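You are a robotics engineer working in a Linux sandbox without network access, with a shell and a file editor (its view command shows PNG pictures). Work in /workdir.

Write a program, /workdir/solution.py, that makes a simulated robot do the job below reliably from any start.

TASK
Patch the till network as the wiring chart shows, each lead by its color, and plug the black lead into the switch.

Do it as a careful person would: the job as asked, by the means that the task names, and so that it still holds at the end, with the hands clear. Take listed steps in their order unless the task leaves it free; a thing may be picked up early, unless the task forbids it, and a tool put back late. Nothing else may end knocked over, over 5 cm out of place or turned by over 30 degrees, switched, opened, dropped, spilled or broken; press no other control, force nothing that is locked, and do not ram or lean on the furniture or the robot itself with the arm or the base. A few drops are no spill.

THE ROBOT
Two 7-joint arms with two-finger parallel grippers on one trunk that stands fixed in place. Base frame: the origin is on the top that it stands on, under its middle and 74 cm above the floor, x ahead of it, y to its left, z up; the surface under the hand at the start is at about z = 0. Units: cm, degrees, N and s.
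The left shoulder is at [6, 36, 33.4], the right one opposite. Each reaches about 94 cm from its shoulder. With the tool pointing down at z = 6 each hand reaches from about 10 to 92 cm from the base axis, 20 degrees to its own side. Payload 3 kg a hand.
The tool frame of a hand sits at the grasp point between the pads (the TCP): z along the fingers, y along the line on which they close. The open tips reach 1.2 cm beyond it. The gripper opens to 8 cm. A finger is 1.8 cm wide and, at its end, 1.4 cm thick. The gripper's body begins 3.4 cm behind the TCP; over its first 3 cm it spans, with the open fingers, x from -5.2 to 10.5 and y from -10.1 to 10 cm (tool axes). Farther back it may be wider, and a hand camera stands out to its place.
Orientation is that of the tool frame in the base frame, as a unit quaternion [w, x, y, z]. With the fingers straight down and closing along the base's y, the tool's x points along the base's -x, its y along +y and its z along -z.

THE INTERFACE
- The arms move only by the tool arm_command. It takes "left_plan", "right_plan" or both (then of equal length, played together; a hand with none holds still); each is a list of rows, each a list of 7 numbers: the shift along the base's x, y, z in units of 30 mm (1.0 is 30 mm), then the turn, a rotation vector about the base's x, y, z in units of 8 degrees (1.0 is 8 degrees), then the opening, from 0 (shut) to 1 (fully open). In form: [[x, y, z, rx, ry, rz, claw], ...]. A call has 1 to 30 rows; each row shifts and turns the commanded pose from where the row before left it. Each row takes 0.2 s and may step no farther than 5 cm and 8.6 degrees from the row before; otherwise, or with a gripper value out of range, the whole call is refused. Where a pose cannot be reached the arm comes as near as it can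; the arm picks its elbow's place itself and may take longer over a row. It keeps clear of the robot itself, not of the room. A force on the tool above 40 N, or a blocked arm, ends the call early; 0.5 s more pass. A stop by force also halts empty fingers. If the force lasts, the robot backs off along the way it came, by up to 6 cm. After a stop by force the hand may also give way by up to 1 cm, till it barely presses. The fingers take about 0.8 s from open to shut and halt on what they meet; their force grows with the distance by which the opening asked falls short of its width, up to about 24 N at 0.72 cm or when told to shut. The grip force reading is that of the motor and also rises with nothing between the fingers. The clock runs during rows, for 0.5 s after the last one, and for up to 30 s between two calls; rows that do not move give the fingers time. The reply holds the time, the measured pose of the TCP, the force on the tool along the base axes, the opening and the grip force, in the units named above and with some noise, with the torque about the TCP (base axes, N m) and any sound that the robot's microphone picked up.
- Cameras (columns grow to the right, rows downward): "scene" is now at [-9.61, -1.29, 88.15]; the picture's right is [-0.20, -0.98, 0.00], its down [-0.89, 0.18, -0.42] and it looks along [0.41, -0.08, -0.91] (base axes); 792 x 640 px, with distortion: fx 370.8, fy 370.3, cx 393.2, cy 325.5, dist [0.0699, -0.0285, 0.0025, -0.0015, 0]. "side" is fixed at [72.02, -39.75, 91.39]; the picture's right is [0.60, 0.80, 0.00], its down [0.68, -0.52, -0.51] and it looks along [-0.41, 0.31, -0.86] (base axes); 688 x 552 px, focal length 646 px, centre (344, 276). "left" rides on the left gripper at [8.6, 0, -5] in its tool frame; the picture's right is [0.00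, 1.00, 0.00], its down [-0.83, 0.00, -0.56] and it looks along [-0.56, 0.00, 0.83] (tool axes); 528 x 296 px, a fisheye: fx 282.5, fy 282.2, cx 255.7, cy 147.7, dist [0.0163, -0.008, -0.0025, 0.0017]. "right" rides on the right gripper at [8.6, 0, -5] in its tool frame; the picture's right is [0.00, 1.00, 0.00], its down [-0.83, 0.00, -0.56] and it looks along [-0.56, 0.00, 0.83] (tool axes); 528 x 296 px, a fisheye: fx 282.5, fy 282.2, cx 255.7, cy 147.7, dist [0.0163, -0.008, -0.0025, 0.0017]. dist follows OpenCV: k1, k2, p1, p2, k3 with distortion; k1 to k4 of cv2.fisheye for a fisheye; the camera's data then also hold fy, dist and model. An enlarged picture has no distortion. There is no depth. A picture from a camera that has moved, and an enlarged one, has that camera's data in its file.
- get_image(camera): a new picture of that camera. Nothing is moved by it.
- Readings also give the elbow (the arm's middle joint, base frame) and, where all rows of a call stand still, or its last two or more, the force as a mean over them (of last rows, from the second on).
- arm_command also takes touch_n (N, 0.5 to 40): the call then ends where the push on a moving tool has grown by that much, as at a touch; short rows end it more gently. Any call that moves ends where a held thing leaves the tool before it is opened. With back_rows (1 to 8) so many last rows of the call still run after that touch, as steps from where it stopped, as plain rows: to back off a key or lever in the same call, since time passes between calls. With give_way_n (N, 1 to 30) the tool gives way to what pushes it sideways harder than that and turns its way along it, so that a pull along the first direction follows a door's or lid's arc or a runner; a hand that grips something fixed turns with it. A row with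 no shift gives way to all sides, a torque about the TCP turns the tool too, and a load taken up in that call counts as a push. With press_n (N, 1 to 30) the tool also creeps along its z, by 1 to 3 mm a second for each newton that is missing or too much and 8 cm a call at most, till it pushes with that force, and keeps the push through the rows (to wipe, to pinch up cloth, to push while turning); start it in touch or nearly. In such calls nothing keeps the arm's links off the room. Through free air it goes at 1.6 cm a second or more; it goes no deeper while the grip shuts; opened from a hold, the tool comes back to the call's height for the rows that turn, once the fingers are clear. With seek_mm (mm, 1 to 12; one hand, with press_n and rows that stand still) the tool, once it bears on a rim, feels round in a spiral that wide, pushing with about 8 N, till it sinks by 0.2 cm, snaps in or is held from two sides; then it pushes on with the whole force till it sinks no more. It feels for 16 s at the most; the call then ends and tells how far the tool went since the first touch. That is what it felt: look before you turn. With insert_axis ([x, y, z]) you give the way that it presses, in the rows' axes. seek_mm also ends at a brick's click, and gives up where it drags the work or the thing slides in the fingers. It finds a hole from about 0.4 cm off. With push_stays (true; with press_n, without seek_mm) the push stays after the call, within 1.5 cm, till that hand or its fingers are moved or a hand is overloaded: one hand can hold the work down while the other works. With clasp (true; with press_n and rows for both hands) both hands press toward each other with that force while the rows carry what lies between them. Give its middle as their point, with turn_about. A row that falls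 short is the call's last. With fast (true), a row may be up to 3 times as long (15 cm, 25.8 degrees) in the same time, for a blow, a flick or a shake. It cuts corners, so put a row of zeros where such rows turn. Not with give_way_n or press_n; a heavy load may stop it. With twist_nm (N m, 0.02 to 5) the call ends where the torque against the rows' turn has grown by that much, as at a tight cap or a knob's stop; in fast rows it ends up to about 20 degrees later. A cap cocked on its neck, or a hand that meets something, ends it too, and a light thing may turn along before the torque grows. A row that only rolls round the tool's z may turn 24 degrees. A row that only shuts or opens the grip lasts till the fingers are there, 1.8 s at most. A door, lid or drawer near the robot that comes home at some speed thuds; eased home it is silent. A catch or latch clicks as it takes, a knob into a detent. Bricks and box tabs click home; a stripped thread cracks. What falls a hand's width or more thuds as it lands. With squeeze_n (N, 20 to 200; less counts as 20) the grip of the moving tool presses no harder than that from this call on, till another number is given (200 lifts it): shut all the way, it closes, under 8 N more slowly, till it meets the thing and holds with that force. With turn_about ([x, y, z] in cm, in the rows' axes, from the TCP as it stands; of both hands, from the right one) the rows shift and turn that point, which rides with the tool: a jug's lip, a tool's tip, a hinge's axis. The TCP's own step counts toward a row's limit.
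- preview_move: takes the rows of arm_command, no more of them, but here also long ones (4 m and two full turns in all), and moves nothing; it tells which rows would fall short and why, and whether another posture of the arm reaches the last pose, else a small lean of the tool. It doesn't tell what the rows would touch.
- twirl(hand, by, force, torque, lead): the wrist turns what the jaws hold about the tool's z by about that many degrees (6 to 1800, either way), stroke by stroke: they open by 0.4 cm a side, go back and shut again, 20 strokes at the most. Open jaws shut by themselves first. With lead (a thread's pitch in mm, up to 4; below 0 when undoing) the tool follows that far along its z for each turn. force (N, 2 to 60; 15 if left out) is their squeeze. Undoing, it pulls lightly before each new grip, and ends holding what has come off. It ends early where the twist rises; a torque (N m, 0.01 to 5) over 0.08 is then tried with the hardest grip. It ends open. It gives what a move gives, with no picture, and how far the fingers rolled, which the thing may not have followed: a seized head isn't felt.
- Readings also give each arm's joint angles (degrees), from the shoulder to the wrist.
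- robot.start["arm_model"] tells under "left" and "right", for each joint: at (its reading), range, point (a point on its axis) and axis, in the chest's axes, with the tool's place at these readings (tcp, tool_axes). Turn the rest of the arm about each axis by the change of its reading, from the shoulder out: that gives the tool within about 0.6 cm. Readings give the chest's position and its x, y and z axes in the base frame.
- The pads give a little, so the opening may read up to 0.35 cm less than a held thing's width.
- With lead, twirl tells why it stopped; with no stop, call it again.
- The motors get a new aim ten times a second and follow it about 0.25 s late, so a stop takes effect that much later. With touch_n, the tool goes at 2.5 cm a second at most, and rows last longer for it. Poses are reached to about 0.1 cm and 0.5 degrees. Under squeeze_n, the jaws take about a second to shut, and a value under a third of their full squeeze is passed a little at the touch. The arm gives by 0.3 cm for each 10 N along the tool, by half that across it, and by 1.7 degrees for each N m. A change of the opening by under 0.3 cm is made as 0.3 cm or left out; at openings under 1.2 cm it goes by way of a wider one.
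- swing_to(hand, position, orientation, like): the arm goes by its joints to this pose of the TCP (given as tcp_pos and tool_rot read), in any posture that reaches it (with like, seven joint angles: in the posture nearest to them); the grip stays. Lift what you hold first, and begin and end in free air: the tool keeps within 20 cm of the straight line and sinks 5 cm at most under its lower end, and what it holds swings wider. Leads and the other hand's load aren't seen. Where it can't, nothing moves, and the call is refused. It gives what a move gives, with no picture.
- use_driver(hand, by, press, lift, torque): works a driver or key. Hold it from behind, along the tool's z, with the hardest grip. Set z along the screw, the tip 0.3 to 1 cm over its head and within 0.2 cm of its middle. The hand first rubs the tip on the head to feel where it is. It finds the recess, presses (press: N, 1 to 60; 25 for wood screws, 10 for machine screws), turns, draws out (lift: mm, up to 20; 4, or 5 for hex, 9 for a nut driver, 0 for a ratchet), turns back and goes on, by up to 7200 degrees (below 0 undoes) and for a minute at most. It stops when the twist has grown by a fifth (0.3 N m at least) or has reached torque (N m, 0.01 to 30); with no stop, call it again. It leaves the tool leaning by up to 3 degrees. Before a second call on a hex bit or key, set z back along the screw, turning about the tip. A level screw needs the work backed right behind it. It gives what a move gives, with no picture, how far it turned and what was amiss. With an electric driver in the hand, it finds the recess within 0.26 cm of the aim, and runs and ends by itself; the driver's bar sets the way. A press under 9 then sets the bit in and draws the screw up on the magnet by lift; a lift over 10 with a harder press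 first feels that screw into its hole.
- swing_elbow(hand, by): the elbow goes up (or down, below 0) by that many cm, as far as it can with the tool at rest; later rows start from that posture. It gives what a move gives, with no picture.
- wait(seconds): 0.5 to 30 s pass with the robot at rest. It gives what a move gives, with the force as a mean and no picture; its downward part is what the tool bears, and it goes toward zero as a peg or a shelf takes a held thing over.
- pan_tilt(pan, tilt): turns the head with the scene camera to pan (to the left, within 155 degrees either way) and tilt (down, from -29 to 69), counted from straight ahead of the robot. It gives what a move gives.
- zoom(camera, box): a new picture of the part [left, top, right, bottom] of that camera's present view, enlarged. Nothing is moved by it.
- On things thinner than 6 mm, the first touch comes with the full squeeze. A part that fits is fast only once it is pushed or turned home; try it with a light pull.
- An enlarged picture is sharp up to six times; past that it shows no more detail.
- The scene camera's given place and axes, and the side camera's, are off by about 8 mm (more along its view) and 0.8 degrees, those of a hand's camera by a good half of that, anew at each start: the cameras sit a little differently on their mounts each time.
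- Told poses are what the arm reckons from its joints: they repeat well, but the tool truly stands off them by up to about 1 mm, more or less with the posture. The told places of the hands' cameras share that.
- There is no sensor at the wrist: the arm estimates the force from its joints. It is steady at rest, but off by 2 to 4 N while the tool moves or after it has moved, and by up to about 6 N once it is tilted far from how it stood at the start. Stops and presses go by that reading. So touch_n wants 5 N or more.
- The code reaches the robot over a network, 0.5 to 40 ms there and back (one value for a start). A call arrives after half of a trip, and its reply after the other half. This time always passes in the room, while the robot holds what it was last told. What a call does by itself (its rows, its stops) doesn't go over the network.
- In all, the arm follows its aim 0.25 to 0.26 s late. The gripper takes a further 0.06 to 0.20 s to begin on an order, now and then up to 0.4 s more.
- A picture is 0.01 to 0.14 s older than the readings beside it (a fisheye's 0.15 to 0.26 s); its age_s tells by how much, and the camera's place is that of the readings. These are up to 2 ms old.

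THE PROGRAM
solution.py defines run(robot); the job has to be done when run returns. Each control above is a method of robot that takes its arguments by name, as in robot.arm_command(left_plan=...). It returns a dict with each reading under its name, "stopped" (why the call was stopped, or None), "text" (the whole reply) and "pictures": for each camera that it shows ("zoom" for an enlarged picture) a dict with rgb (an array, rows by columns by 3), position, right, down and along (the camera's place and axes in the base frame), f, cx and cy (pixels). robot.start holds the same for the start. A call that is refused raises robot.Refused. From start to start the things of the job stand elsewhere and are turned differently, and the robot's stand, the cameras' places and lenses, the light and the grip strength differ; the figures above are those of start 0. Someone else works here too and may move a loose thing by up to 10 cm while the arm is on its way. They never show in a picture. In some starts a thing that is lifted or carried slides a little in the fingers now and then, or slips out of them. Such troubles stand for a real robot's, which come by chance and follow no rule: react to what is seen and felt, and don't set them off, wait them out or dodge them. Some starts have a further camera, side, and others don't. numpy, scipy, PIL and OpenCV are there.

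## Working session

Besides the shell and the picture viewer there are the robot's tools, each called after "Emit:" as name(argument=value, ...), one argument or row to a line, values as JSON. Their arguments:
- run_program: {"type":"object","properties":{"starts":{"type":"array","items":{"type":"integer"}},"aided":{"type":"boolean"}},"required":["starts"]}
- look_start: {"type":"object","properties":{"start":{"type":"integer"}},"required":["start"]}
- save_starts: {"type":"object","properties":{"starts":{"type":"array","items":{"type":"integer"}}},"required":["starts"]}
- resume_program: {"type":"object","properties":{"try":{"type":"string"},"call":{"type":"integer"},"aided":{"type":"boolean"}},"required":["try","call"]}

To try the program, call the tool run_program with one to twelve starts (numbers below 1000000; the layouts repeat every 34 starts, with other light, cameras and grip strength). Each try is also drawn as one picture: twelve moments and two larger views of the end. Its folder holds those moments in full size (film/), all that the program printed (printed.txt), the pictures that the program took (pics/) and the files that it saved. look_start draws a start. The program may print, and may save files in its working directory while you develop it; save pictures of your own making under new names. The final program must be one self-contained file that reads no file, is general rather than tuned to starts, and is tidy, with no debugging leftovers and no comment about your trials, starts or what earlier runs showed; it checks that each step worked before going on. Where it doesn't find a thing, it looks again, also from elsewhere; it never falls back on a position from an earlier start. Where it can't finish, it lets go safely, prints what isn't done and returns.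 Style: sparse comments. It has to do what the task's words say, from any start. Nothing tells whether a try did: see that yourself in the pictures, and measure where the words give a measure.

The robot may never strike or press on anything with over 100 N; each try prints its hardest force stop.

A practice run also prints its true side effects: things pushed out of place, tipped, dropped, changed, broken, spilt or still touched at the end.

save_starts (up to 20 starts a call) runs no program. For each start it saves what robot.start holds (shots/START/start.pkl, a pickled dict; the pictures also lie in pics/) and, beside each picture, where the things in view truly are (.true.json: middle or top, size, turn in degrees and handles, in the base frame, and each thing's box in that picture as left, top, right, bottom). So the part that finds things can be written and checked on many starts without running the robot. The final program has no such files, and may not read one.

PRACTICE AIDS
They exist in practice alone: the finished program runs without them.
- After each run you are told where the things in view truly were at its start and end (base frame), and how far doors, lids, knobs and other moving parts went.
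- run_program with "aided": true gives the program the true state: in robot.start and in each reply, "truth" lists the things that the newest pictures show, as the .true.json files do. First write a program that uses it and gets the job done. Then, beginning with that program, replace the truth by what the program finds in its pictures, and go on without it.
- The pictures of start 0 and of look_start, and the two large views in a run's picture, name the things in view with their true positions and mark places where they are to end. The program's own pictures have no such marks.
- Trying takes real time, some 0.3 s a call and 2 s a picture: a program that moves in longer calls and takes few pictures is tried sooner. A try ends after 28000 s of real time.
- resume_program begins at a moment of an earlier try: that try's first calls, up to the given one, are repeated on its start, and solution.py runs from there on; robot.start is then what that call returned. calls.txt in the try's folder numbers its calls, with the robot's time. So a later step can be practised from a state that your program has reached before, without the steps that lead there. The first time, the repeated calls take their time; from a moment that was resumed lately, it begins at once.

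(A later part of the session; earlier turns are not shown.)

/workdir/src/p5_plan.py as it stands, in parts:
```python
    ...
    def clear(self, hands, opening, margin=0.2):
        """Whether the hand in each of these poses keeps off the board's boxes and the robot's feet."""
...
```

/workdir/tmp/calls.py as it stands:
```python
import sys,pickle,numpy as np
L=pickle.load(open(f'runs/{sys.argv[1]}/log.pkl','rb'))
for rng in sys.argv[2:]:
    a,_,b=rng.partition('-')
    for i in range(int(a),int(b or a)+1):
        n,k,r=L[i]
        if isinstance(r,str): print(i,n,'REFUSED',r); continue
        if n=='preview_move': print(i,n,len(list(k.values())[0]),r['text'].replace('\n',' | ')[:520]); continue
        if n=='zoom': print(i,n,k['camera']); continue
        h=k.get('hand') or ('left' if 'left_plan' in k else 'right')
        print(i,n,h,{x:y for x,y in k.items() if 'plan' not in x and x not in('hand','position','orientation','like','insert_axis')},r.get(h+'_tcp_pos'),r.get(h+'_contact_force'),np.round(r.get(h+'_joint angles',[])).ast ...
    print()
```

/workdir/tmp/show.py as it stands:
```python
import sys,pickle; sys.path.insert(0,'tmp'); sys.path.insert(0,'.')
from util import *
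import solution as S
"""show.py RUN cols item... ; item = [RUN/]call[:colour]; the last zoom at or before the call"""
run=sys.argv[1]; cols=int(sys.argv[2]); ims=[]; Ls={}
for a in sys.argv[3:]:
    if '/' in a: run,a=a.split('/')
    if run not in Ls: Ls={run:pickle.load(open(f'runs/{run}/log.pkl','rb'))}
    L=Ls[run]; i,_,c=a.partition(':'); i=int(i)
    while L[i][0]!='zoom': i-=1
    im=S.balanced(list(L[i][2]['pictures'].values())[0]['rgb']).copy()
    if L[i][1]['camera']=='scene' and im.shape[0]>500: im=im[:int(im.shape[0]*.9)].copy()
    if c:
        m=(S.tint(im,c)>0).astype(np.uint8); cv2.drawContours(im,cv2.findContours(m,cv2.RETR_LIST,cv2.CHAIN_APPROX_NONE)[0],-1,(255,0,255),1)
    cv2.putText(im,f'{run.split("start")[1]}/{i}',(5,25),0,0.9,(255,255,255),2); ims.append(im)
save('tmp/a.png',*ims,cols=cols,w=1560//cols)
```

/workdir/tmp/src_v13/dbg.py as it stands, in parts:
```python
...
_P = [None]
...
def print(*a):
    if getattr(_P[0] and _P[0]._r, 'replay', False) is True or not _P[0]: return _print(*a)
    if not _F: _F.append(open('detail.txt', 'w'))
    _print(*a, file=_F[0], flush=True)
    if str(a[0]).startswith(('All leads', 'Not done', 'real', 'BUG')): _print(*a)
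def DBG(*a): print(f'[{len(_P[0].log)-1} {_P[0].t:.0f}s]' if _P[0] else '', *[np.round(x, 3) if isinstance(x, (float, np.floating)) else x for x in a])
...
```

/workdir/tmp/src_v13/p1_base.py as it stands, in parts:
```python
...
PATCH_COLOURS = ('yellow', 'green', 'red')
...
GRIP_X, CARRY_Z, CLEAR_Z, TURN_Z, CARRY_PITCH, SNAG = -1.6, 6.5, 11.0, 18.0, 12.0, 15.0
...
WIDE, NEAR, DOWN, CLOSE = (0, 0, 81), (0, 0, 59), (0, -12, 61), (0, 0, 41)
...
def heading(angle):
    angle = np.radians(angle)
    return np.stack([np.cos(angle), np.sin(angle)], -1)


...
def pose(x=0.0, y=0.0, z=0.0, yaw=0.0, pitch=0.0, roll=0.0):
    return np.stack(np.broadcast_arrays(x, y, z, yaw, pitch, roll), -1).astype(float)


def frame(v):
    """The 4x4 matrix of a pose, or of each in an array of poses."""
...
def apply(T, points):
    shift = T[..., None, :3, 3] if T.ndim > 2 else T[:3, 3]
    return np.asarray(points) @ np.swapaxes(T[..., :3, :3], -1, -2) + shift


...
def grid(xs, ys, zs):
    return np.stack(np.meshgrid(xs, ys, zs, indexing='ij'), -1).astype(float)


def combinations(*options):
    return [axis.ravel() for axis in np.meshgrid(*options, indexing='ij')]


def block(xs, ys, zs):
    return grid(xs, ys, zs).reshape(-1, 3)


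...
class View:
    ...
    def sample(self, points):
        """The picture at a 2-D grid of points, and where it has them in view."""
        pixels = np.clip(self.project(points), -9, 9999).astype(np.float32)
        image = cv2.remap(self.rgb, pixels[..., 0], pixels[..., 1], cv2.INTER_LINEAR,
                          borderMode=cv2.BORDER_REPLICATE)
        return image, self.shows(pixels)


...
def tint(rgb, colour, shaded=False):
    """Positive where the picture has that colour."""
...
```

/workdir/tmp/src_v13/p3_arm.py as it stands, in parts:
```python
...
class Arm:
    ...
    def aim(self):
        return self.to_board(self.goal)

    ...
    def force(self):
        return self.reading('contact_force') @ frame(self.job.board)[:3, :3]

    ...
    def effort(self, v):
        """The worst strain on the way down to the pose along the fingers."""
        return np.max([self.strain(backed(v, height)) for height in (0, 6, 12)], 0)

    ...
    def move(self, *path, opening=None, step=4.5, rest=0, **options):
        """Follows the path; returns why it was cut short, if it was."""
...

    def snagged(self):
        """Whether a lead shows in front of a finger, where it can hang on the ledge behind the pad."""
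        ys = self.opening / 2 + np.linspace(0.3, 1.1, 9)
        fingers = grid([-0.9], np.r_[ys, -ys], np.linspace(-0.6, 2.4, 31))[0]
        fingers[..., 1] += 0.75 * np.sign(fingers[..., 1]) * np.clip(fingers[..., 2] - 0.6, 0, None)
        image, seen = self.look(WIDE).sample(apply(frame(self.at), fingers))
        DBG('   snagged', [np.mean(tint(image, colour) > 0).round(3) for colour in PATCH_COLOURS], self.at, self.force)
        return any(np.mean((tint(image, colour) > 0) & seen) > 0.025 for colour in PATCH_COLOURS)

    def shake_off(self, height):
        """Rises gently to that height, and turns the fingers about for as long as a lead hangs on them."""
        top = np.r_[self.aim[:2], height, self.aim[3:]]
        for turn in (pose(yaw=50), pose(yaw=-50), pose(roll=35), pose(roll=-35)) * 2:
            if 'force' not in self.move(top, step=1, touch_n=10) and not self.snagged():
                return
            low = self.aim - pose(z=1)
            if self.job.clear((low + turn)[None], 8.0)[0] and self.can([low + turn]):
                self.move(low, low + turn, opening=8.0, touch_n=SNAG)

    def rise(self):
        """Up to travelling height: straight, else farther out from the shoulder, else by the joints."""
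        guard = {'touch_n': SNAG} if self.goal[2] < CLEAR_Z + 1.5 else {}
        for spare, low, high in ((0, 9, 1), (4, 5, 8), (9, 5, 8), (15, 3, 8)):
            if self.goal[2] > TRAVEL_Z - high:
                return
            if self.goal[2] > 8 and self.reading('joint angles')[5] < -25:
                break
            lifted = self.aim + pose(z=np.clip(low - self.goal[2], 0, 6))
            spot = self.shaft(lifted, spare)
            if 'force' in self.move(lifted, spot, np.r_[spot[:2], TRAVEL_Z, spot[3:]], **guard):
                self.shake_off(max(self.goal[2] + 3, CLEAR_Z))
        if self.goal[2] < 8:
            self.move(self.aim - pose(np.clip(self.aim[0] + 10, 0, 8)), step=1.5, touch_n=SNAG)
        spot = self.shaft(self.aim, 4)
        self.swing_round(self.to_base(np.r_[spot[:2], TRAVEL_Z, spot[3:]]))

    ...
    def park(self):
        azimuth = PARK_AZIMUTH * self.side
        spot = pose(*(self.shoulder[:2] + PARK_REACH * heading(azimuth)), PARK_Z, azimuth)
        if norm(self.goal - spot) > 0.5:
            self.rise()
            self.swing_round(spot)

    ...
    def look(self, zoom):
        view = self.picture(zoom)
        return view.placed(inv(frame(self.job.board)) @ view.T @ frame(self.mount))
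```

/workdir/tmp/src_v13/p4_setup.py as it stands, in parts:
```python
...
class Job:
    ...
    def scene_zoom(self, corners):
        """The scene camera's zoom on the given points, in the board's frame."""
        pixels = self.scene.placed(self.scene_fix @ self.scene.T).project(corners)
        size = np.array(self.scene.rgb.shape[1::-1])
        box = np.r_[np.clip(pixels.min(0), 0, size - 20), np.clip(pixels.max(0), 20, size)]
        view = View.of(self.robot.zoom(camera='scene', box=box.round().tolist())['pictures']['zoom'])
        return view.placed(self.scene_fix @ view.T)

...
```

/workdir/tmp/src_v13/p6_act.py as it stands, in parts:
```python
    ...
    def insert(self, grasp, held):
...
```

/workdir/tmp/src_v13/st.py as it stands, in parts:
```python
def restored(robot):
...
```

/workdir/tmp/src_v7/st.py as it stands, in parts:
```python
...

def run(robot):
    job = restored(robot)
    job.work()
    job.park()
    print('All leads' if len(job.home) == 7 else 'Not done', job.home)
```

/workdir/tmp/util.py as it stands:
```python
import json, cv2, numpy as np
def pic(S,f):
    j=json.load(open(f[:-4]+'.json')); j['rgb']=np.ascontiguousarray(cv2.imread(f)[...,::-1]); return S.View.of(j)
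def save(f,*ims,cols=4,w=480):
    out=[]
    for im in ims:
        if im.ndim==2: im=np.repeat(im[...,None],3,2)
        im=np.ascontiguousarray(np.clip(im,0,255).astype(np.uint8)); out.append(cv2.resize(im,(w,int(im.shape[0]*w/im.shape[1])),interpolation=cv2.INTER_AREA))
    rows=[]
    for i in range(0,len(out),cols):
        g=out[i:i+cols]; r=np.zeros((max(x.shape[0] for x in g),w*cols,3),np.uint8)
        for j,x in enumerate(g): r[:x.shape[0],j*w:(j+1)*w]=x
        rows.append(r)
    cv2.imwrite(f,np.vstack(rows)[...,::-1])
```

```bash
cd /workdir; cat > tmp/snags.py <<'E'
import glob,re,sys
from collections import Counter
tot=Counter()
for f in sorted(sum((glob.glob(f'runs/{p}/detail.txt') for p in sys.argv[1:]),[])):
    run=f.split('/')[1]; seq=[]; do=['?']*4
    def flush():
        if seq: tot[do[2]]+=1
        if seq and max(s[1] for s in seq)>0.025: print(run,do,seq)
    for l in open(f):
        if ' DO ' in l: flush(); seq=[]; do=l.split('DO')[1].split()[:4]
        m=re.match(r'\[(\d+) \d+s\]\s+snagged \[(.*?)\] \[(.*?)\]',l)
        if m: seq.append((int(m[1]),max(float(x) for x in re.findall(r'\d+\.\d+',m[2].replace('float64','')))))
    flush()
print(tot)
E
python3 tmp/snags.py '03[0-9]_*' '04*'
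```

```text
032_start20 ['?', '?', '?', '?'] [(5, 0.161), (9, 0.0)]
033_start20 ['?', '?', '?', '?'] [(5, 0.169), (9, 0.0)]
034_start41 ['green', '1', 'cable', 'left'] [(296, 0.201), (300, 0.164), (304, 0.0)]
034_start41 ['green', '1', 'plug', 'right'] [(353, 0.333), (357, 0.233), (361, 0.214), (365, 0.193), (368, 0.196), (372, 0.222), (376, 0.0), (391, 0.0)]
034_start41 ['green', '1', 'plug', 'left'] [(415, 0.124), (419, 0.138), (423, 0.0)]
034_start41 ['green', '1', 'cable', 'right'] [(645, 0.177), (649, 0.204), (653, 0.0)]
034_start41 ['green', '1', 'turn', 'right'] [(817, 0.217), (820, 0.212), (824, 0.19), (827, 0.164), (831, 0.127), (834, 0.156), (838, 0.143), (841, 0.161)]
034_start41 ['green', '1', 'turn', 'left'] [(1034, 0.127), (1038, 0.0)]
036_start58 ['green', '1', 'cable', 'left'] [(368, 0.151), (372, 0.0)]
036_start58 ['green', '1', 'cable', 'right'] [(602, 0.045), (606, 0.0)]
039_start1035 ['green', '1', 'cable', 'left'] [(489, 0.118), (493, 0.0)]
039_start1035 ['green', '1', 'turn', 'right'] [(572, 0.108), (576, 0.095), (580, 0.077), (584, 0.109), (588, 0.079), (592, 0.0)]
039_start1035 ['green', '1', 'turn', 'right'] [(681, 0.099), (685, 0.118), (689, 0.079), (693, 0.072), (697, 0.088), (701, 0.077), (705, 0.0)]
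039_start1036 ['yellow', '6', 'cable', 'left'] [(237, 0.077), (241, 0.0)]
040_start1047 ['red', '7', 'turn', 'right'] [(294, 0.156), (296, 0.161), (298, 0.161), (300, 0.161), (304, 0.159), (306, 0.159), (308, 0.163), (310, 0.159)]
Counter({'cable': 184, 'plug': 101, 'turn': 29, '?': 2})
```

```bash
cd /workdir; python3 - <<'E'
import sys; sys.path.insert(0,'tmp')
from ed import *
s=open('src/p3_arm.py').read()
a=s.index("    def snagged(self):"); b=s.index("    def rise(self):")
s=s[:a]+'''    def snagged(self):
        """The side, 1 or -1, of a finger with a lead in front of it, which can hang behind the pad; else 0."""
        ys = self.opening / 2 + np.linspace(0.3, 1.1, 9)
        fingers = grid([-0.9], np.r_[ys, -ys], np.linspace(-0.6, 2.4, 31))[0]
        fingers[..., 1] += 0.75 * np.sign(fingers[..., 1]) * np.clip(fingers[..., 2] - 0.6, 0, None)
        image, seen = self.look(WIDE).sample(apply(frame(self.at), fingers))
        shares = np.max([((tint(image, colour) > 0) & seen).reshape(2, -1).mean(1) for colour in PATCH_COLOURS], 0)
        DBG('   snagged', [shares.max().round(3) / 2], self.at, shares, self.force)
        return (1, -1)[shares.argmax()] if shares.max() > 0.05 else 0

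    def step_aside(self, side, turn):
        """Lowers the open hand at the nearest free spot and draws the finger on that side out from under its lead."""
        x, y, yaw = combinations(*[np.arange(-14, 15, 2.0)] * 2, np.arange(-100, 101, 25.0))
        lows = self.aim * [1, 1, 0, 1, 0, 0] + pose(x, y, 2.8, yaw)
        asides = lows + pose(*(6 * heading(lows[:, 3] + 90 * side)).T)
        free = np.all([self.job.clear(v, 8.0) & (self.effort(v) < 1) & (v[:, 0] < -9) for v in (lows, asides)], 0)
        order = np.argsort(np.hypot(x, y) + np.abs(yaw - turn) / 6)
        paths = ([lows[n] + pose(z=max(self.aim[2] - 5, 0)), lows[n], asides[n]] for n in order[free[order]][:30:5])
        self.move(*next(filter(self.can, paths), []), opening=8.0, step=1.5, touch_n=SNAG)

    def shake_off(self, height):
        """Rises gently to that height, and frees the fingers for as long as a lead hangs on them."""
        for turn in (0, 50, -50) * 4:
            caught = 'force' in self.move(np.r_[self.aim[:2], height, self.aim[3:]], step=1, touch_n=10)
            side = self.snagged() or caught * np.sign(self.force[:2] @ heading(self.aim[3] + 90))
            if not side:
                return
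            self.step_aside(side, turn)

'''+s[b:]
open('src/p3_arm.py','w').write(s)
open('src/x7.py','w').write('''

def run(robot):
    job = restored(robot)
    arm = min(job.arms, key=lambda a: a.goal[2])
    arm.shake_off(11)
    arm.look(WIDE)
    job.park()
    job.scene_zoom(block([-34, 8], [20, -66], [0]))
    print('All leads', len(_P[0].log))
''')
E
timeout 570 python3 tmp/state.py 040_start1047/293 039_start1035/571 039_start1035/680 034_start41/816 034_start41/352 036_start58/367; ./mk.sh st.py x7.py
```

```text
040_start1047/293 arm_command 614.7 {0, 6} {0, 6} ['293 614.7 s arm_command\n']
039_start1035/571 arm_command 1135.5 {0, 2, 4, 6, 7} {0, 2, 4, 6, 7} ['571 1135.5 s arm_command\n']
039_start1035/680 arm_command 1329.2 {0, 2, 4, 6, 7} {0, 2, 4, 6, 7} ['680 1329.2 s arm_command\n']
034_start41/816 arm_command 1546.7 set() set() ['816 1546.7 s arm_command\n']
034_start41/352 arm_command 661.1 set() set() ['352 661.1 s arm_command\n']
036_start58/367 arm_command 683.2 {0, 2, 4, 6, 7} {0, 2, 4, 6, 7} ['367 683.2 s arm_command\n']
```

Emit:
resume_program(
  try="040_start1047",
  call=293,
)

```text
start 1047: the program ran to its end; ended at 642 s after 14 calls; force stops 0; side effects: net red lead a is still touched; picture: runs/041_start1047/film.png
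truly, at the start (base frame, cm): yellow patch lead middle [29.9, 27.3, 0.5]; yellow plug middle [28.8, 51.2, 0.7], turned 0.0 degrees; yellow plug middle [32.0, 3.5, 0.7], turned -176.0 degrees; green patch lead middle [23.6, 27.8, 0.3]; green plug middle [23.2, 51.7, 0.7], turned 1.0 degrees; green plug middle [23.8, 3.9, 0.7], turned -179.0 degrees; red patch lead middle [29.4, 20.2, 0.4]; red plug middle [30.8, 44.0, 0.7], turned -5.0 degrees; red plug middle [29.5, -3.7, 0.7], turned -178.0 degrees; black power lead middle [25.1, -16.4, 0.6]; black plug middle [30.0, -9.6, 0.7], turned -73.0 degrees; wiring chart middle [56.7, 13.5, 13.3], turned -90.0 degrees; faucet lever middle [33.6, -30.2, 0.8], turned 0.0 degrees
truly, at the end (base frame, cm): yellow patch lead middle [24.6, 20.5, 1.7]; yellow plug middle [33.9, 37.1, 3.4], turned -88.0 degrees; yellow plug middle [33.9, 4.3, 3.4], turned -90.0 degrees; green patch lead middle [23.0, 28.3, 0.3]; green plug middle [23.2, 52.2, 0.7], turned 1.0 degrees; green plug middle [18.2, 5.2, 0.7], turned 156.0 degrees; red patch lead middle [18.4, 2.2, 1.6]; red plug middle [4.9, 3.7, 1.1], turned 25.0 degrees; red plug middle [33.5, -10.9, 0.9], turned -96.0 degrees; black power lead middle [24.1, -15.4, 0.6]; black plug middle [26.8, -5.7, 0.7], turned -53.0 degrees; faucet leaflet middle [55.4, -68.0, 13.3], turned -90.0 degrees; swing spout middle [19.5, -67.8, 3.5], turned 0.0 degrees; chrome valve cover middle [38.6, -45.5, 1.6], turned -90.0 degrees; bonnet nut middle [30.8, -45.5, 0.8], turned -90.0 degrees; white bearing ring middle [21.0, -52.5, 0.4], turned -90.0 degrees
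truly, parts that move: line laser power switch turns from 0 (shut) to 50 (open) degrees: -0 at the start, -0 to -0 on the way, -0 at the end; line laser pendulum lock turns from 0 (shut) to 50 (open) degrees: -0 at the start, -0 to -0 on the way, -0 at the end
All leads 15
real 52 cpu 0 calls 15
```

Emit:
resume_program(
  try="039_start1035",
  call=571,
)

```text
start 1035: the program ran to its end; ended at 1163 s after 14 calls; force stops 0; side effects: none; picture: runs/042_start1035/film.png
truly, at the start (base frame, cm): yellow patch lead middle [36.0, 13.0, 0.3]; yellow plug middle [35.9, 36.9, 0.7], turned 0.0 degrees; yellow plug middle [36.1, -10.9, 0.7], turned -180.0 degrees; green patch lead middle [20.7, 3.1, 0.3]; green plug middle [18.9, 26.9, 0.7], turned 4.0 degrees; green plug middle [22.4, -20.8, 0.7], turned -176.0 degrees; red patch lead middle [31.6, 15.7, 0.3]; red plug middle [32.7, 39.6, 0.7], turned -3.0 degrees; red plug middle [30.4, -8.1, 0.7], turned 177.0 degrees; black power lead middle [30.4, -28.4, 0.6]; black plug middle [34.5, -22.2, 0.7], turned -69.0 degrees; wiring chart middle [61.7, 6.3, 13.3], turned -88.0 degrees; faucet lever middle [38.6, -40.2, 0.8], turned 0.0 degrees; chrome spout nut middle [43.6, -48.0, 0.6], turned -90.0 degrees
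truly, at the end (base frame, cm): yellow patch lead middle [29.6, 10.7, 1.6]; yellow plug middle [38.9, 27.1, 3.4], turned -89.0 degrees; yellow plug middle [38.9, -5.7, 3.4], turned -92.0 degrees; green patch lead middle [20.5, 5.8, 1.7]; green plug middle [21.4, -3.1, 0.8], turned 73.0 degrees; green plug middle [38.9, 2.7, 3.4], turned -92.0 degrees; red patch lead middle [28.2, 3.9, 1.6]; red plug middle [38.9, 18.3, 3.4], turned -89.0 degrees; red plug middle [38.9, -9.9, 3.4], turned -90.0 degrees; black power lead middle [30.4, -28.4, 0.6]; black plug middle [34.5, -22.2, 0.7], turned -69.0 degrees; chrome valve cover middle [43.6, -55.5, 1.6], turned -90.0 degrees; bonnet nut middle [35.8, -55.5, 0.8], turned -90.0 degrees; swing spout middle [24.5, -77.8, 3.5], turned 0.0 degrees; rubber valve seat middle [28.0, -55.5, 0.8], turned -90.0 degrees; white bearing ring middle [26.0, -62.5, 0.4], turned -90.0 degrees
truly, parts that move: line laser power switch turns from 0 (shut) to 50 (open) degrees: -0 at the start, -0 to -0 on the way, -0 at the end
All leads 15
real 37 cpu 0 calls 15
```

Emit:
resume_program(
  try="034_start41",
  call=352,
)

```text
start 41: the program ran to its end; ended at 687 s after 14 calls; force stops 0; side effects: none; picture: runs/043_start41/film.png
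truly, at the start (base frame, cm): yellow patch lead middle [32.3, -29.1, 0.3]; yellow plug middle [17.5, -10.4, 0.7], turned 38.0 degrees; yellow plug middle [47.2, -47.9, 0.7], turned -141.0 degrees; green patch lead middle [24.1, -23.3, 0.4]; green plug middle [7.0, -6.6, 0.7], turned 44.0 degrees; green plug middle [42.1, -39.0, 0.7], turned -125.0 degrees; red patch lead middle [30.4, -11.0, 0.3]; red plug middle [11.8, 4.0, 0.7], turned 51.0 degrees; red plug middle [49.0, -26.0, 0.7], turned -129.0 degrees; black power lead middle [54.0, -40.0, 0.6]; black plug middle [52.6, -32.1, 0.7], turned -30.0 degrees; wiring chart middle [56.3, 3.0, 13.3], turned -43.0 degrees; faucet lever middle [69.9, -43.5, 0.8], turned 45.0 degrees; blue index button middle [67.9, -56.5, 0.6], turned -45.0 degrees
truly, at the end (base frame, cm): yellow patch lead middle [27.7, -13.2, 1.8]; yellow plug middle [22.4, 4.2, 3.4], turned -46.0 degrees; yellow plug middle [45.6, -18.9, 3.4], turned -47.0 degrees; green patch lead middle [26.1, -12.5, 1.8]; green plug middle [27.8, -2.9, 5.1], turned 6.0 degrees; green plug middle [39.7, -13.1, 3.4], turned -43.0 degrees; red patch lead middle [31.3, -19.7, 1.5]; red plug middle [28.7, -2.0, 3.4], turned -44.0 degrees; red plug middle [48.6, -21.9, 3.4], turned -46.0 degrees; black power lead middle [54.0, -40.0, 0.6]; black plug middle [52.6, -32.1, 0.7], turned -30.0 degrees
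All leads 15
real 62 cpu 0 calls 15
```

```bash
cd /workdir; for r in 041_start1047 042_start1035 043_start41; do echo == $r; cat runs/$r/detail.txt | cut -c1-200; python3 tmp/calls.py $r 1-14 | cut -c1-190; done; python3 tmp/show.py 041_start1047 3 5 9 10 14 042_start1035/5 042_start1035/9 043_start41/5 043_start41/9 043_start41/14
```

```text
== 041_start1047
[5 616s]    snagged [np.float64(0.1575)] [-23.05 -37.51  11.03 -30.85  -0.03   0.11] [0.32 0.  ] [0.  1.9 0.6]
[9 627s]    snagged [np.float64(0.0)] [-15.94 -32.39  10.98 -30.85  -0.     0.  ] [0. 0.] [ 1.5  1.6 -1.3]
All leads 15
real 52 cpu 0 calls 15
1 get_image right {'camera': 'left'} None None [] None
2 get_image right {'camera': 'right'} None None [] None
3 get_image right {'camera': 'scene'} None None [] None
4 arm_command right {'touch_n': 10} [11.5, -0.4, 11.04] [0.0, 1.9, 0.6] [76, -2, 5, 163, 0, 19, 112] None
5 zoom right
6 preview_move 8 every row is in reach
7 arm_command right {'touch_n': 15.0} [18.57, 4.73, 2.79] [1.7, 0.2, 2.5] [78, 21, -4, 149, 7, 10, 98] None
8 arm_command right {'touch_n': 10} [18.6, 4.74, 10.99] [1.5, 1.6, -1.3] [80, 6, -7, 152, 2, 23, 102] None
9 zoom right
10 zoom right
11 arm_command right {'touch_n': 15.0} [20.55, 4.72, 32.94] [0.0, 1.0, -0.2] [78, -20, -7, 140, -3, 60, 103] None
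12 swing_to right {} [46.36, -25.84, 35.53] [0.2, 3.1, -0.6] [14, -24, 0, 140, 0, 64, 51] None
13 swing_to right {} [35.69, -62.81, 38.0] [0.8, 2.1, 1.5] [-41, -28, -1, 140, 0, 68, 0] None
14 zoom scene

== 042_start1035
[5 1136s]    snagged [np.float64(0.093)] [-18.75 -20.9   11.02 269.19  -0.     0.  ] [0.   0.19] [-0.3 -0.3 -3.9]
[9 1147s]    snagged [np.float64(0.0)] [-26.77 -18.81  10.98 269.02  -0.     0.  ] [0. 0.] [ 1.3 -0.2 -2.6]
All leads 15
real 37 cpu 0 calls 15
1 get_image right {'camera': 'left'} None None [] None
2 get_image right {'camera': 'right'} None None [] None
3 get_image right {'camera': 'scene'} None None [] None
4 arm_command right {'touch_n': 10} [20.76, 6.22, 11.02] [-0.3, -0.3, -3.9] [43, 10, 26, 147, -10, 24, -191] None
5 zoom right
6 preview_move 5 every row is in reach
7 arm_command right {'touch_n': 15.0} [12.78, 8.34, 2.79] [1.0, -0.8, -1.6] [61, 24, 15, 144, -27, 14, -168] None
8 arm_command right {'touch_n': 10} [12.74, 8.31, 10.98] [1.3, -0.2, -2.6] [50, 10, 29, 147, -12, 24, -179] None
9 zoom right
10 zoom right
11 arm_command right {'touch_n': 15.0} [12.76, 8.3, 33.03] [-1.4, 0.2, -2.8] [52, -19, 28, 137, 10, 60, -196] None
12 swing_to right {} [46.04, -21.8, 35.53] [-0.6, 0.8, -2.2] [19, -22, 0, 138, 0, 64, -94] None
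13 swing_to right {} [35.66, -62.82, 37.96] [1.3, -0.4, -2.2] [-41, -28, -1, 140, -1, 68, 1] None
14 zoom scene

== 043_start41
[5 662s]    snagged [np.float64(0.1755)] [-13.98  -6.65   7.15 131.02   0.11   0.12] [0.   0.35] [ 0.21  0.07 -1.2 ]
[9 671s]    snagged [np.float64(0.0)] [ -9.5   -2.63  10.99 131.13   0.01  -0.34] [0. 0.] [-1.49 -1.2  -1.4 ]
All leads 15
real 62 cpu 0 calls 15
1 get_image right {'camera': 'left'} None None [] None
2 get_image right {'camera': 'right'} None None [] None
3 get_image right {'camera': 'scene'} None None [] None
4 arm_command right {'touch_n': 10} [17.66, -9.9, 7.14] [0.1, 0.2, -1.2] [163, 8, -82, 172, 50, 11, -144] None
5 zoom right
6 preview_move 5 every row is in reach
7 arm_command right {'touch_n': 15.0} [17.9, -4.05, 2.72] [-1.0, -6.3, -2.7] [120, 22, -35, 157, 70, 14, -158] None
8 arm_command right {'touch_n': 10} [17.98, -3.89, 10.98] [-0.2, -1.9, -1.4] [128, -10, -66, 166, -26, 20, -89] None
9 zoom right
10 zoom right
11 arm_command right {'touch_n': 15.0} [18.05, -3.96, 33.03] [0.0, -1.2, 0.0] [111, -47, -37, 153, -28, 70, -82] None
12 swing_to right {} [42.11, -27.22, 35.48] [1.1, -0.7, -1.1] [14, -32, 0, 147, 0, 66, -53] None
13 swing_to right {} [35.73, -62.77, 37.97] [1.2, -0.5, -0.6] [-41, -28, -1, 140, -1, 68, 1] None
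14 zoom scene
```

View /workdir/tmp/a.png

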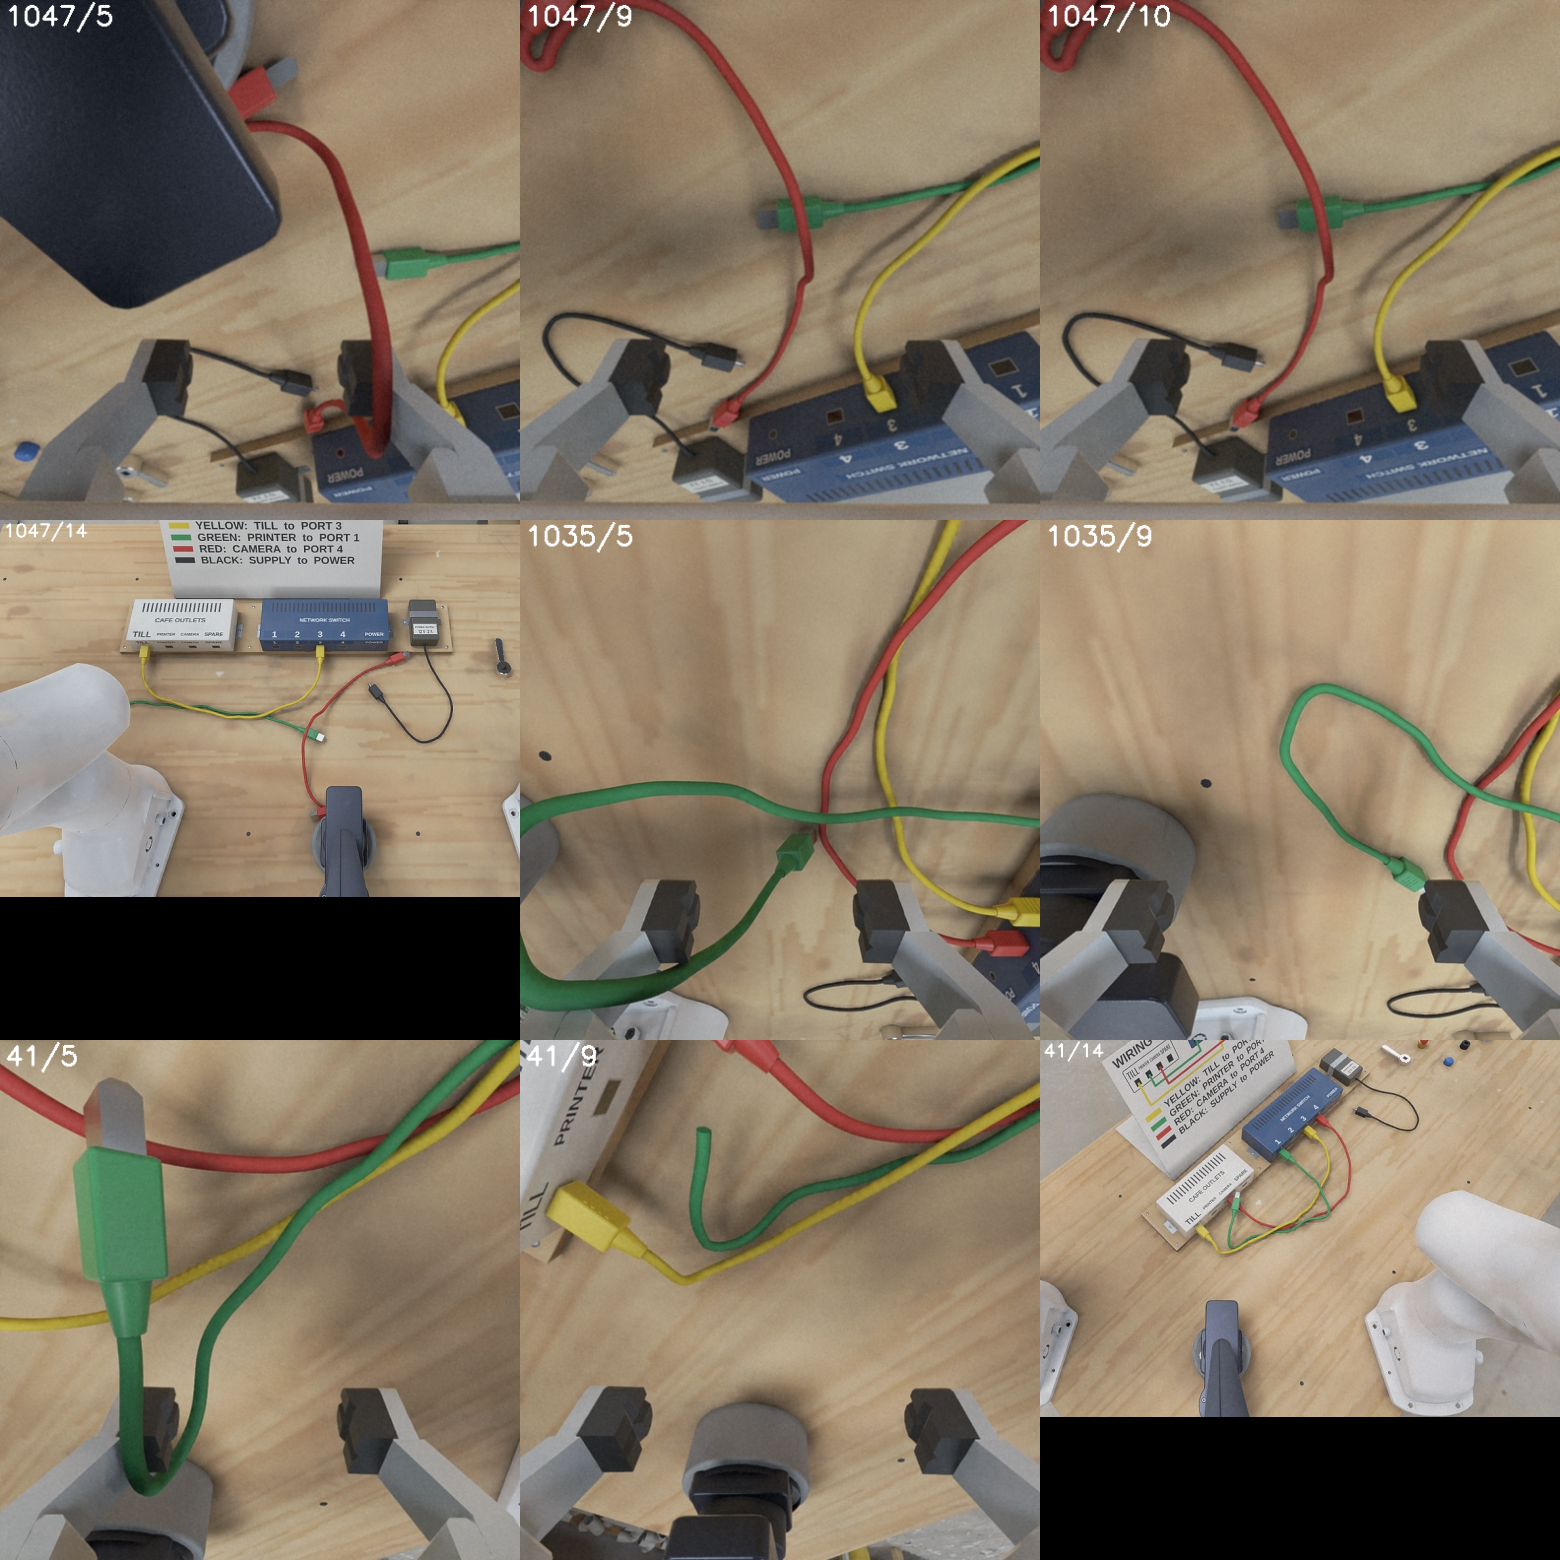

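```bash
cd /workdir && ls && wc -l src/*.py && cat fin.py && cat mk.sh
```

```text
build.sh
fin.py
mk.sh
pics
runs
shots
solution.py
src
start0
tmp
    46 src/dbg.py
   286 src/p1_base.py
   335 src/p2_leads.py
   261 src/p3_arm.py
   183 src/p4_setup.py
   239 src/p5_plan.py
   410 src/p6_act.py
    21 src/st.py
     9 src/x1.py
    32 src/x2.py
    43 src/x3.py
    38 src/x4.py
    42 src/x5.py
     8 src/x6.py
    10 src/x7.py
  1963 total
import re, ast, collections
src = ''.join(open(f'src/{n}.py').read() for n in ('p1_base','p2_leads','p3_arm','p4_setup','p5_plan','p6_act'))
lines = [l for l in src.split('\n') if not re.match(r'\s*DBGX?\(', l)]
out = '\n'.join(lines).rstrip('\n') + '\n'
assert 'DBG' not in out and 'TRUTH' not in out and 'truth' not in out
tree = ast.parse(out)
open('solution.py', 'w').write(out)
loads = collections.Counter(n.id for n in ast.walk(tree) if isinstance(n, ast.Name) and isinstance(n.ctx, ast.Load))
attrs = collections.Counter(n.attr for n in ast.walk(tree) if isinstance(n, ast.Attribute) and isinstance(n.ctx, ast.Load))
for n in tree.body:
    names = []
    if isinstance(n, ast.Assign): names = [x.id for t in n.targets for x in ast.walk(t) if isinstance(x, ast.Name)]
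    elif isinstance(n, (ast.FunctionDef, ast.ClassDef)): names = [n.name]
    elif isinstance(n, (ast.Import, ast.ImportFrom)): names = [a.asname or a.name for a in n.names]
    for x in names:
        if not loads[x] and x != 'run': print('unused global', x)
    if isinstance(n, ast.ClassDef):
        for m in n.body:
            if isinstance(m, ast.FunctionDef) and not attrs[m.name] and not m.name.startswith('__'): print('unused method', m.name)
for n in ast.walk(tree):
    if isinstance(n, ast.Attribute) and isinstance(n.ctx, ast.Store) and not attrs[n.attr]: print('unused attr', n.attr)
    if isinstance(n, ast.FunctionDef):
        st = {x.id for x in ast.walk(n) if isinstance(x, ast.Name) and isinstance(x.ctx, ast.Store)} | {a.arg for a in n.args.args}
        ld = {x.id for x in ast.walk(n) if isinstance(x, ast.Name) and isinstance(x.ctx, ast.Load)}
        for x in st - ld - {'_', 'self'}: print('unused local', n.name, x)
print(len(lines), 'lines; longer than 120:', sum(len(l) > 120 for l in lines), 'max', max(map(len, lines)))
#!/bin/bash
cd /workdir/src; cat p1_base.py p2_leads.py p3_arm.py p4_setup.py p5_plan.py p6_act.py "$@" dbg.py > /workdir/solution.py
```

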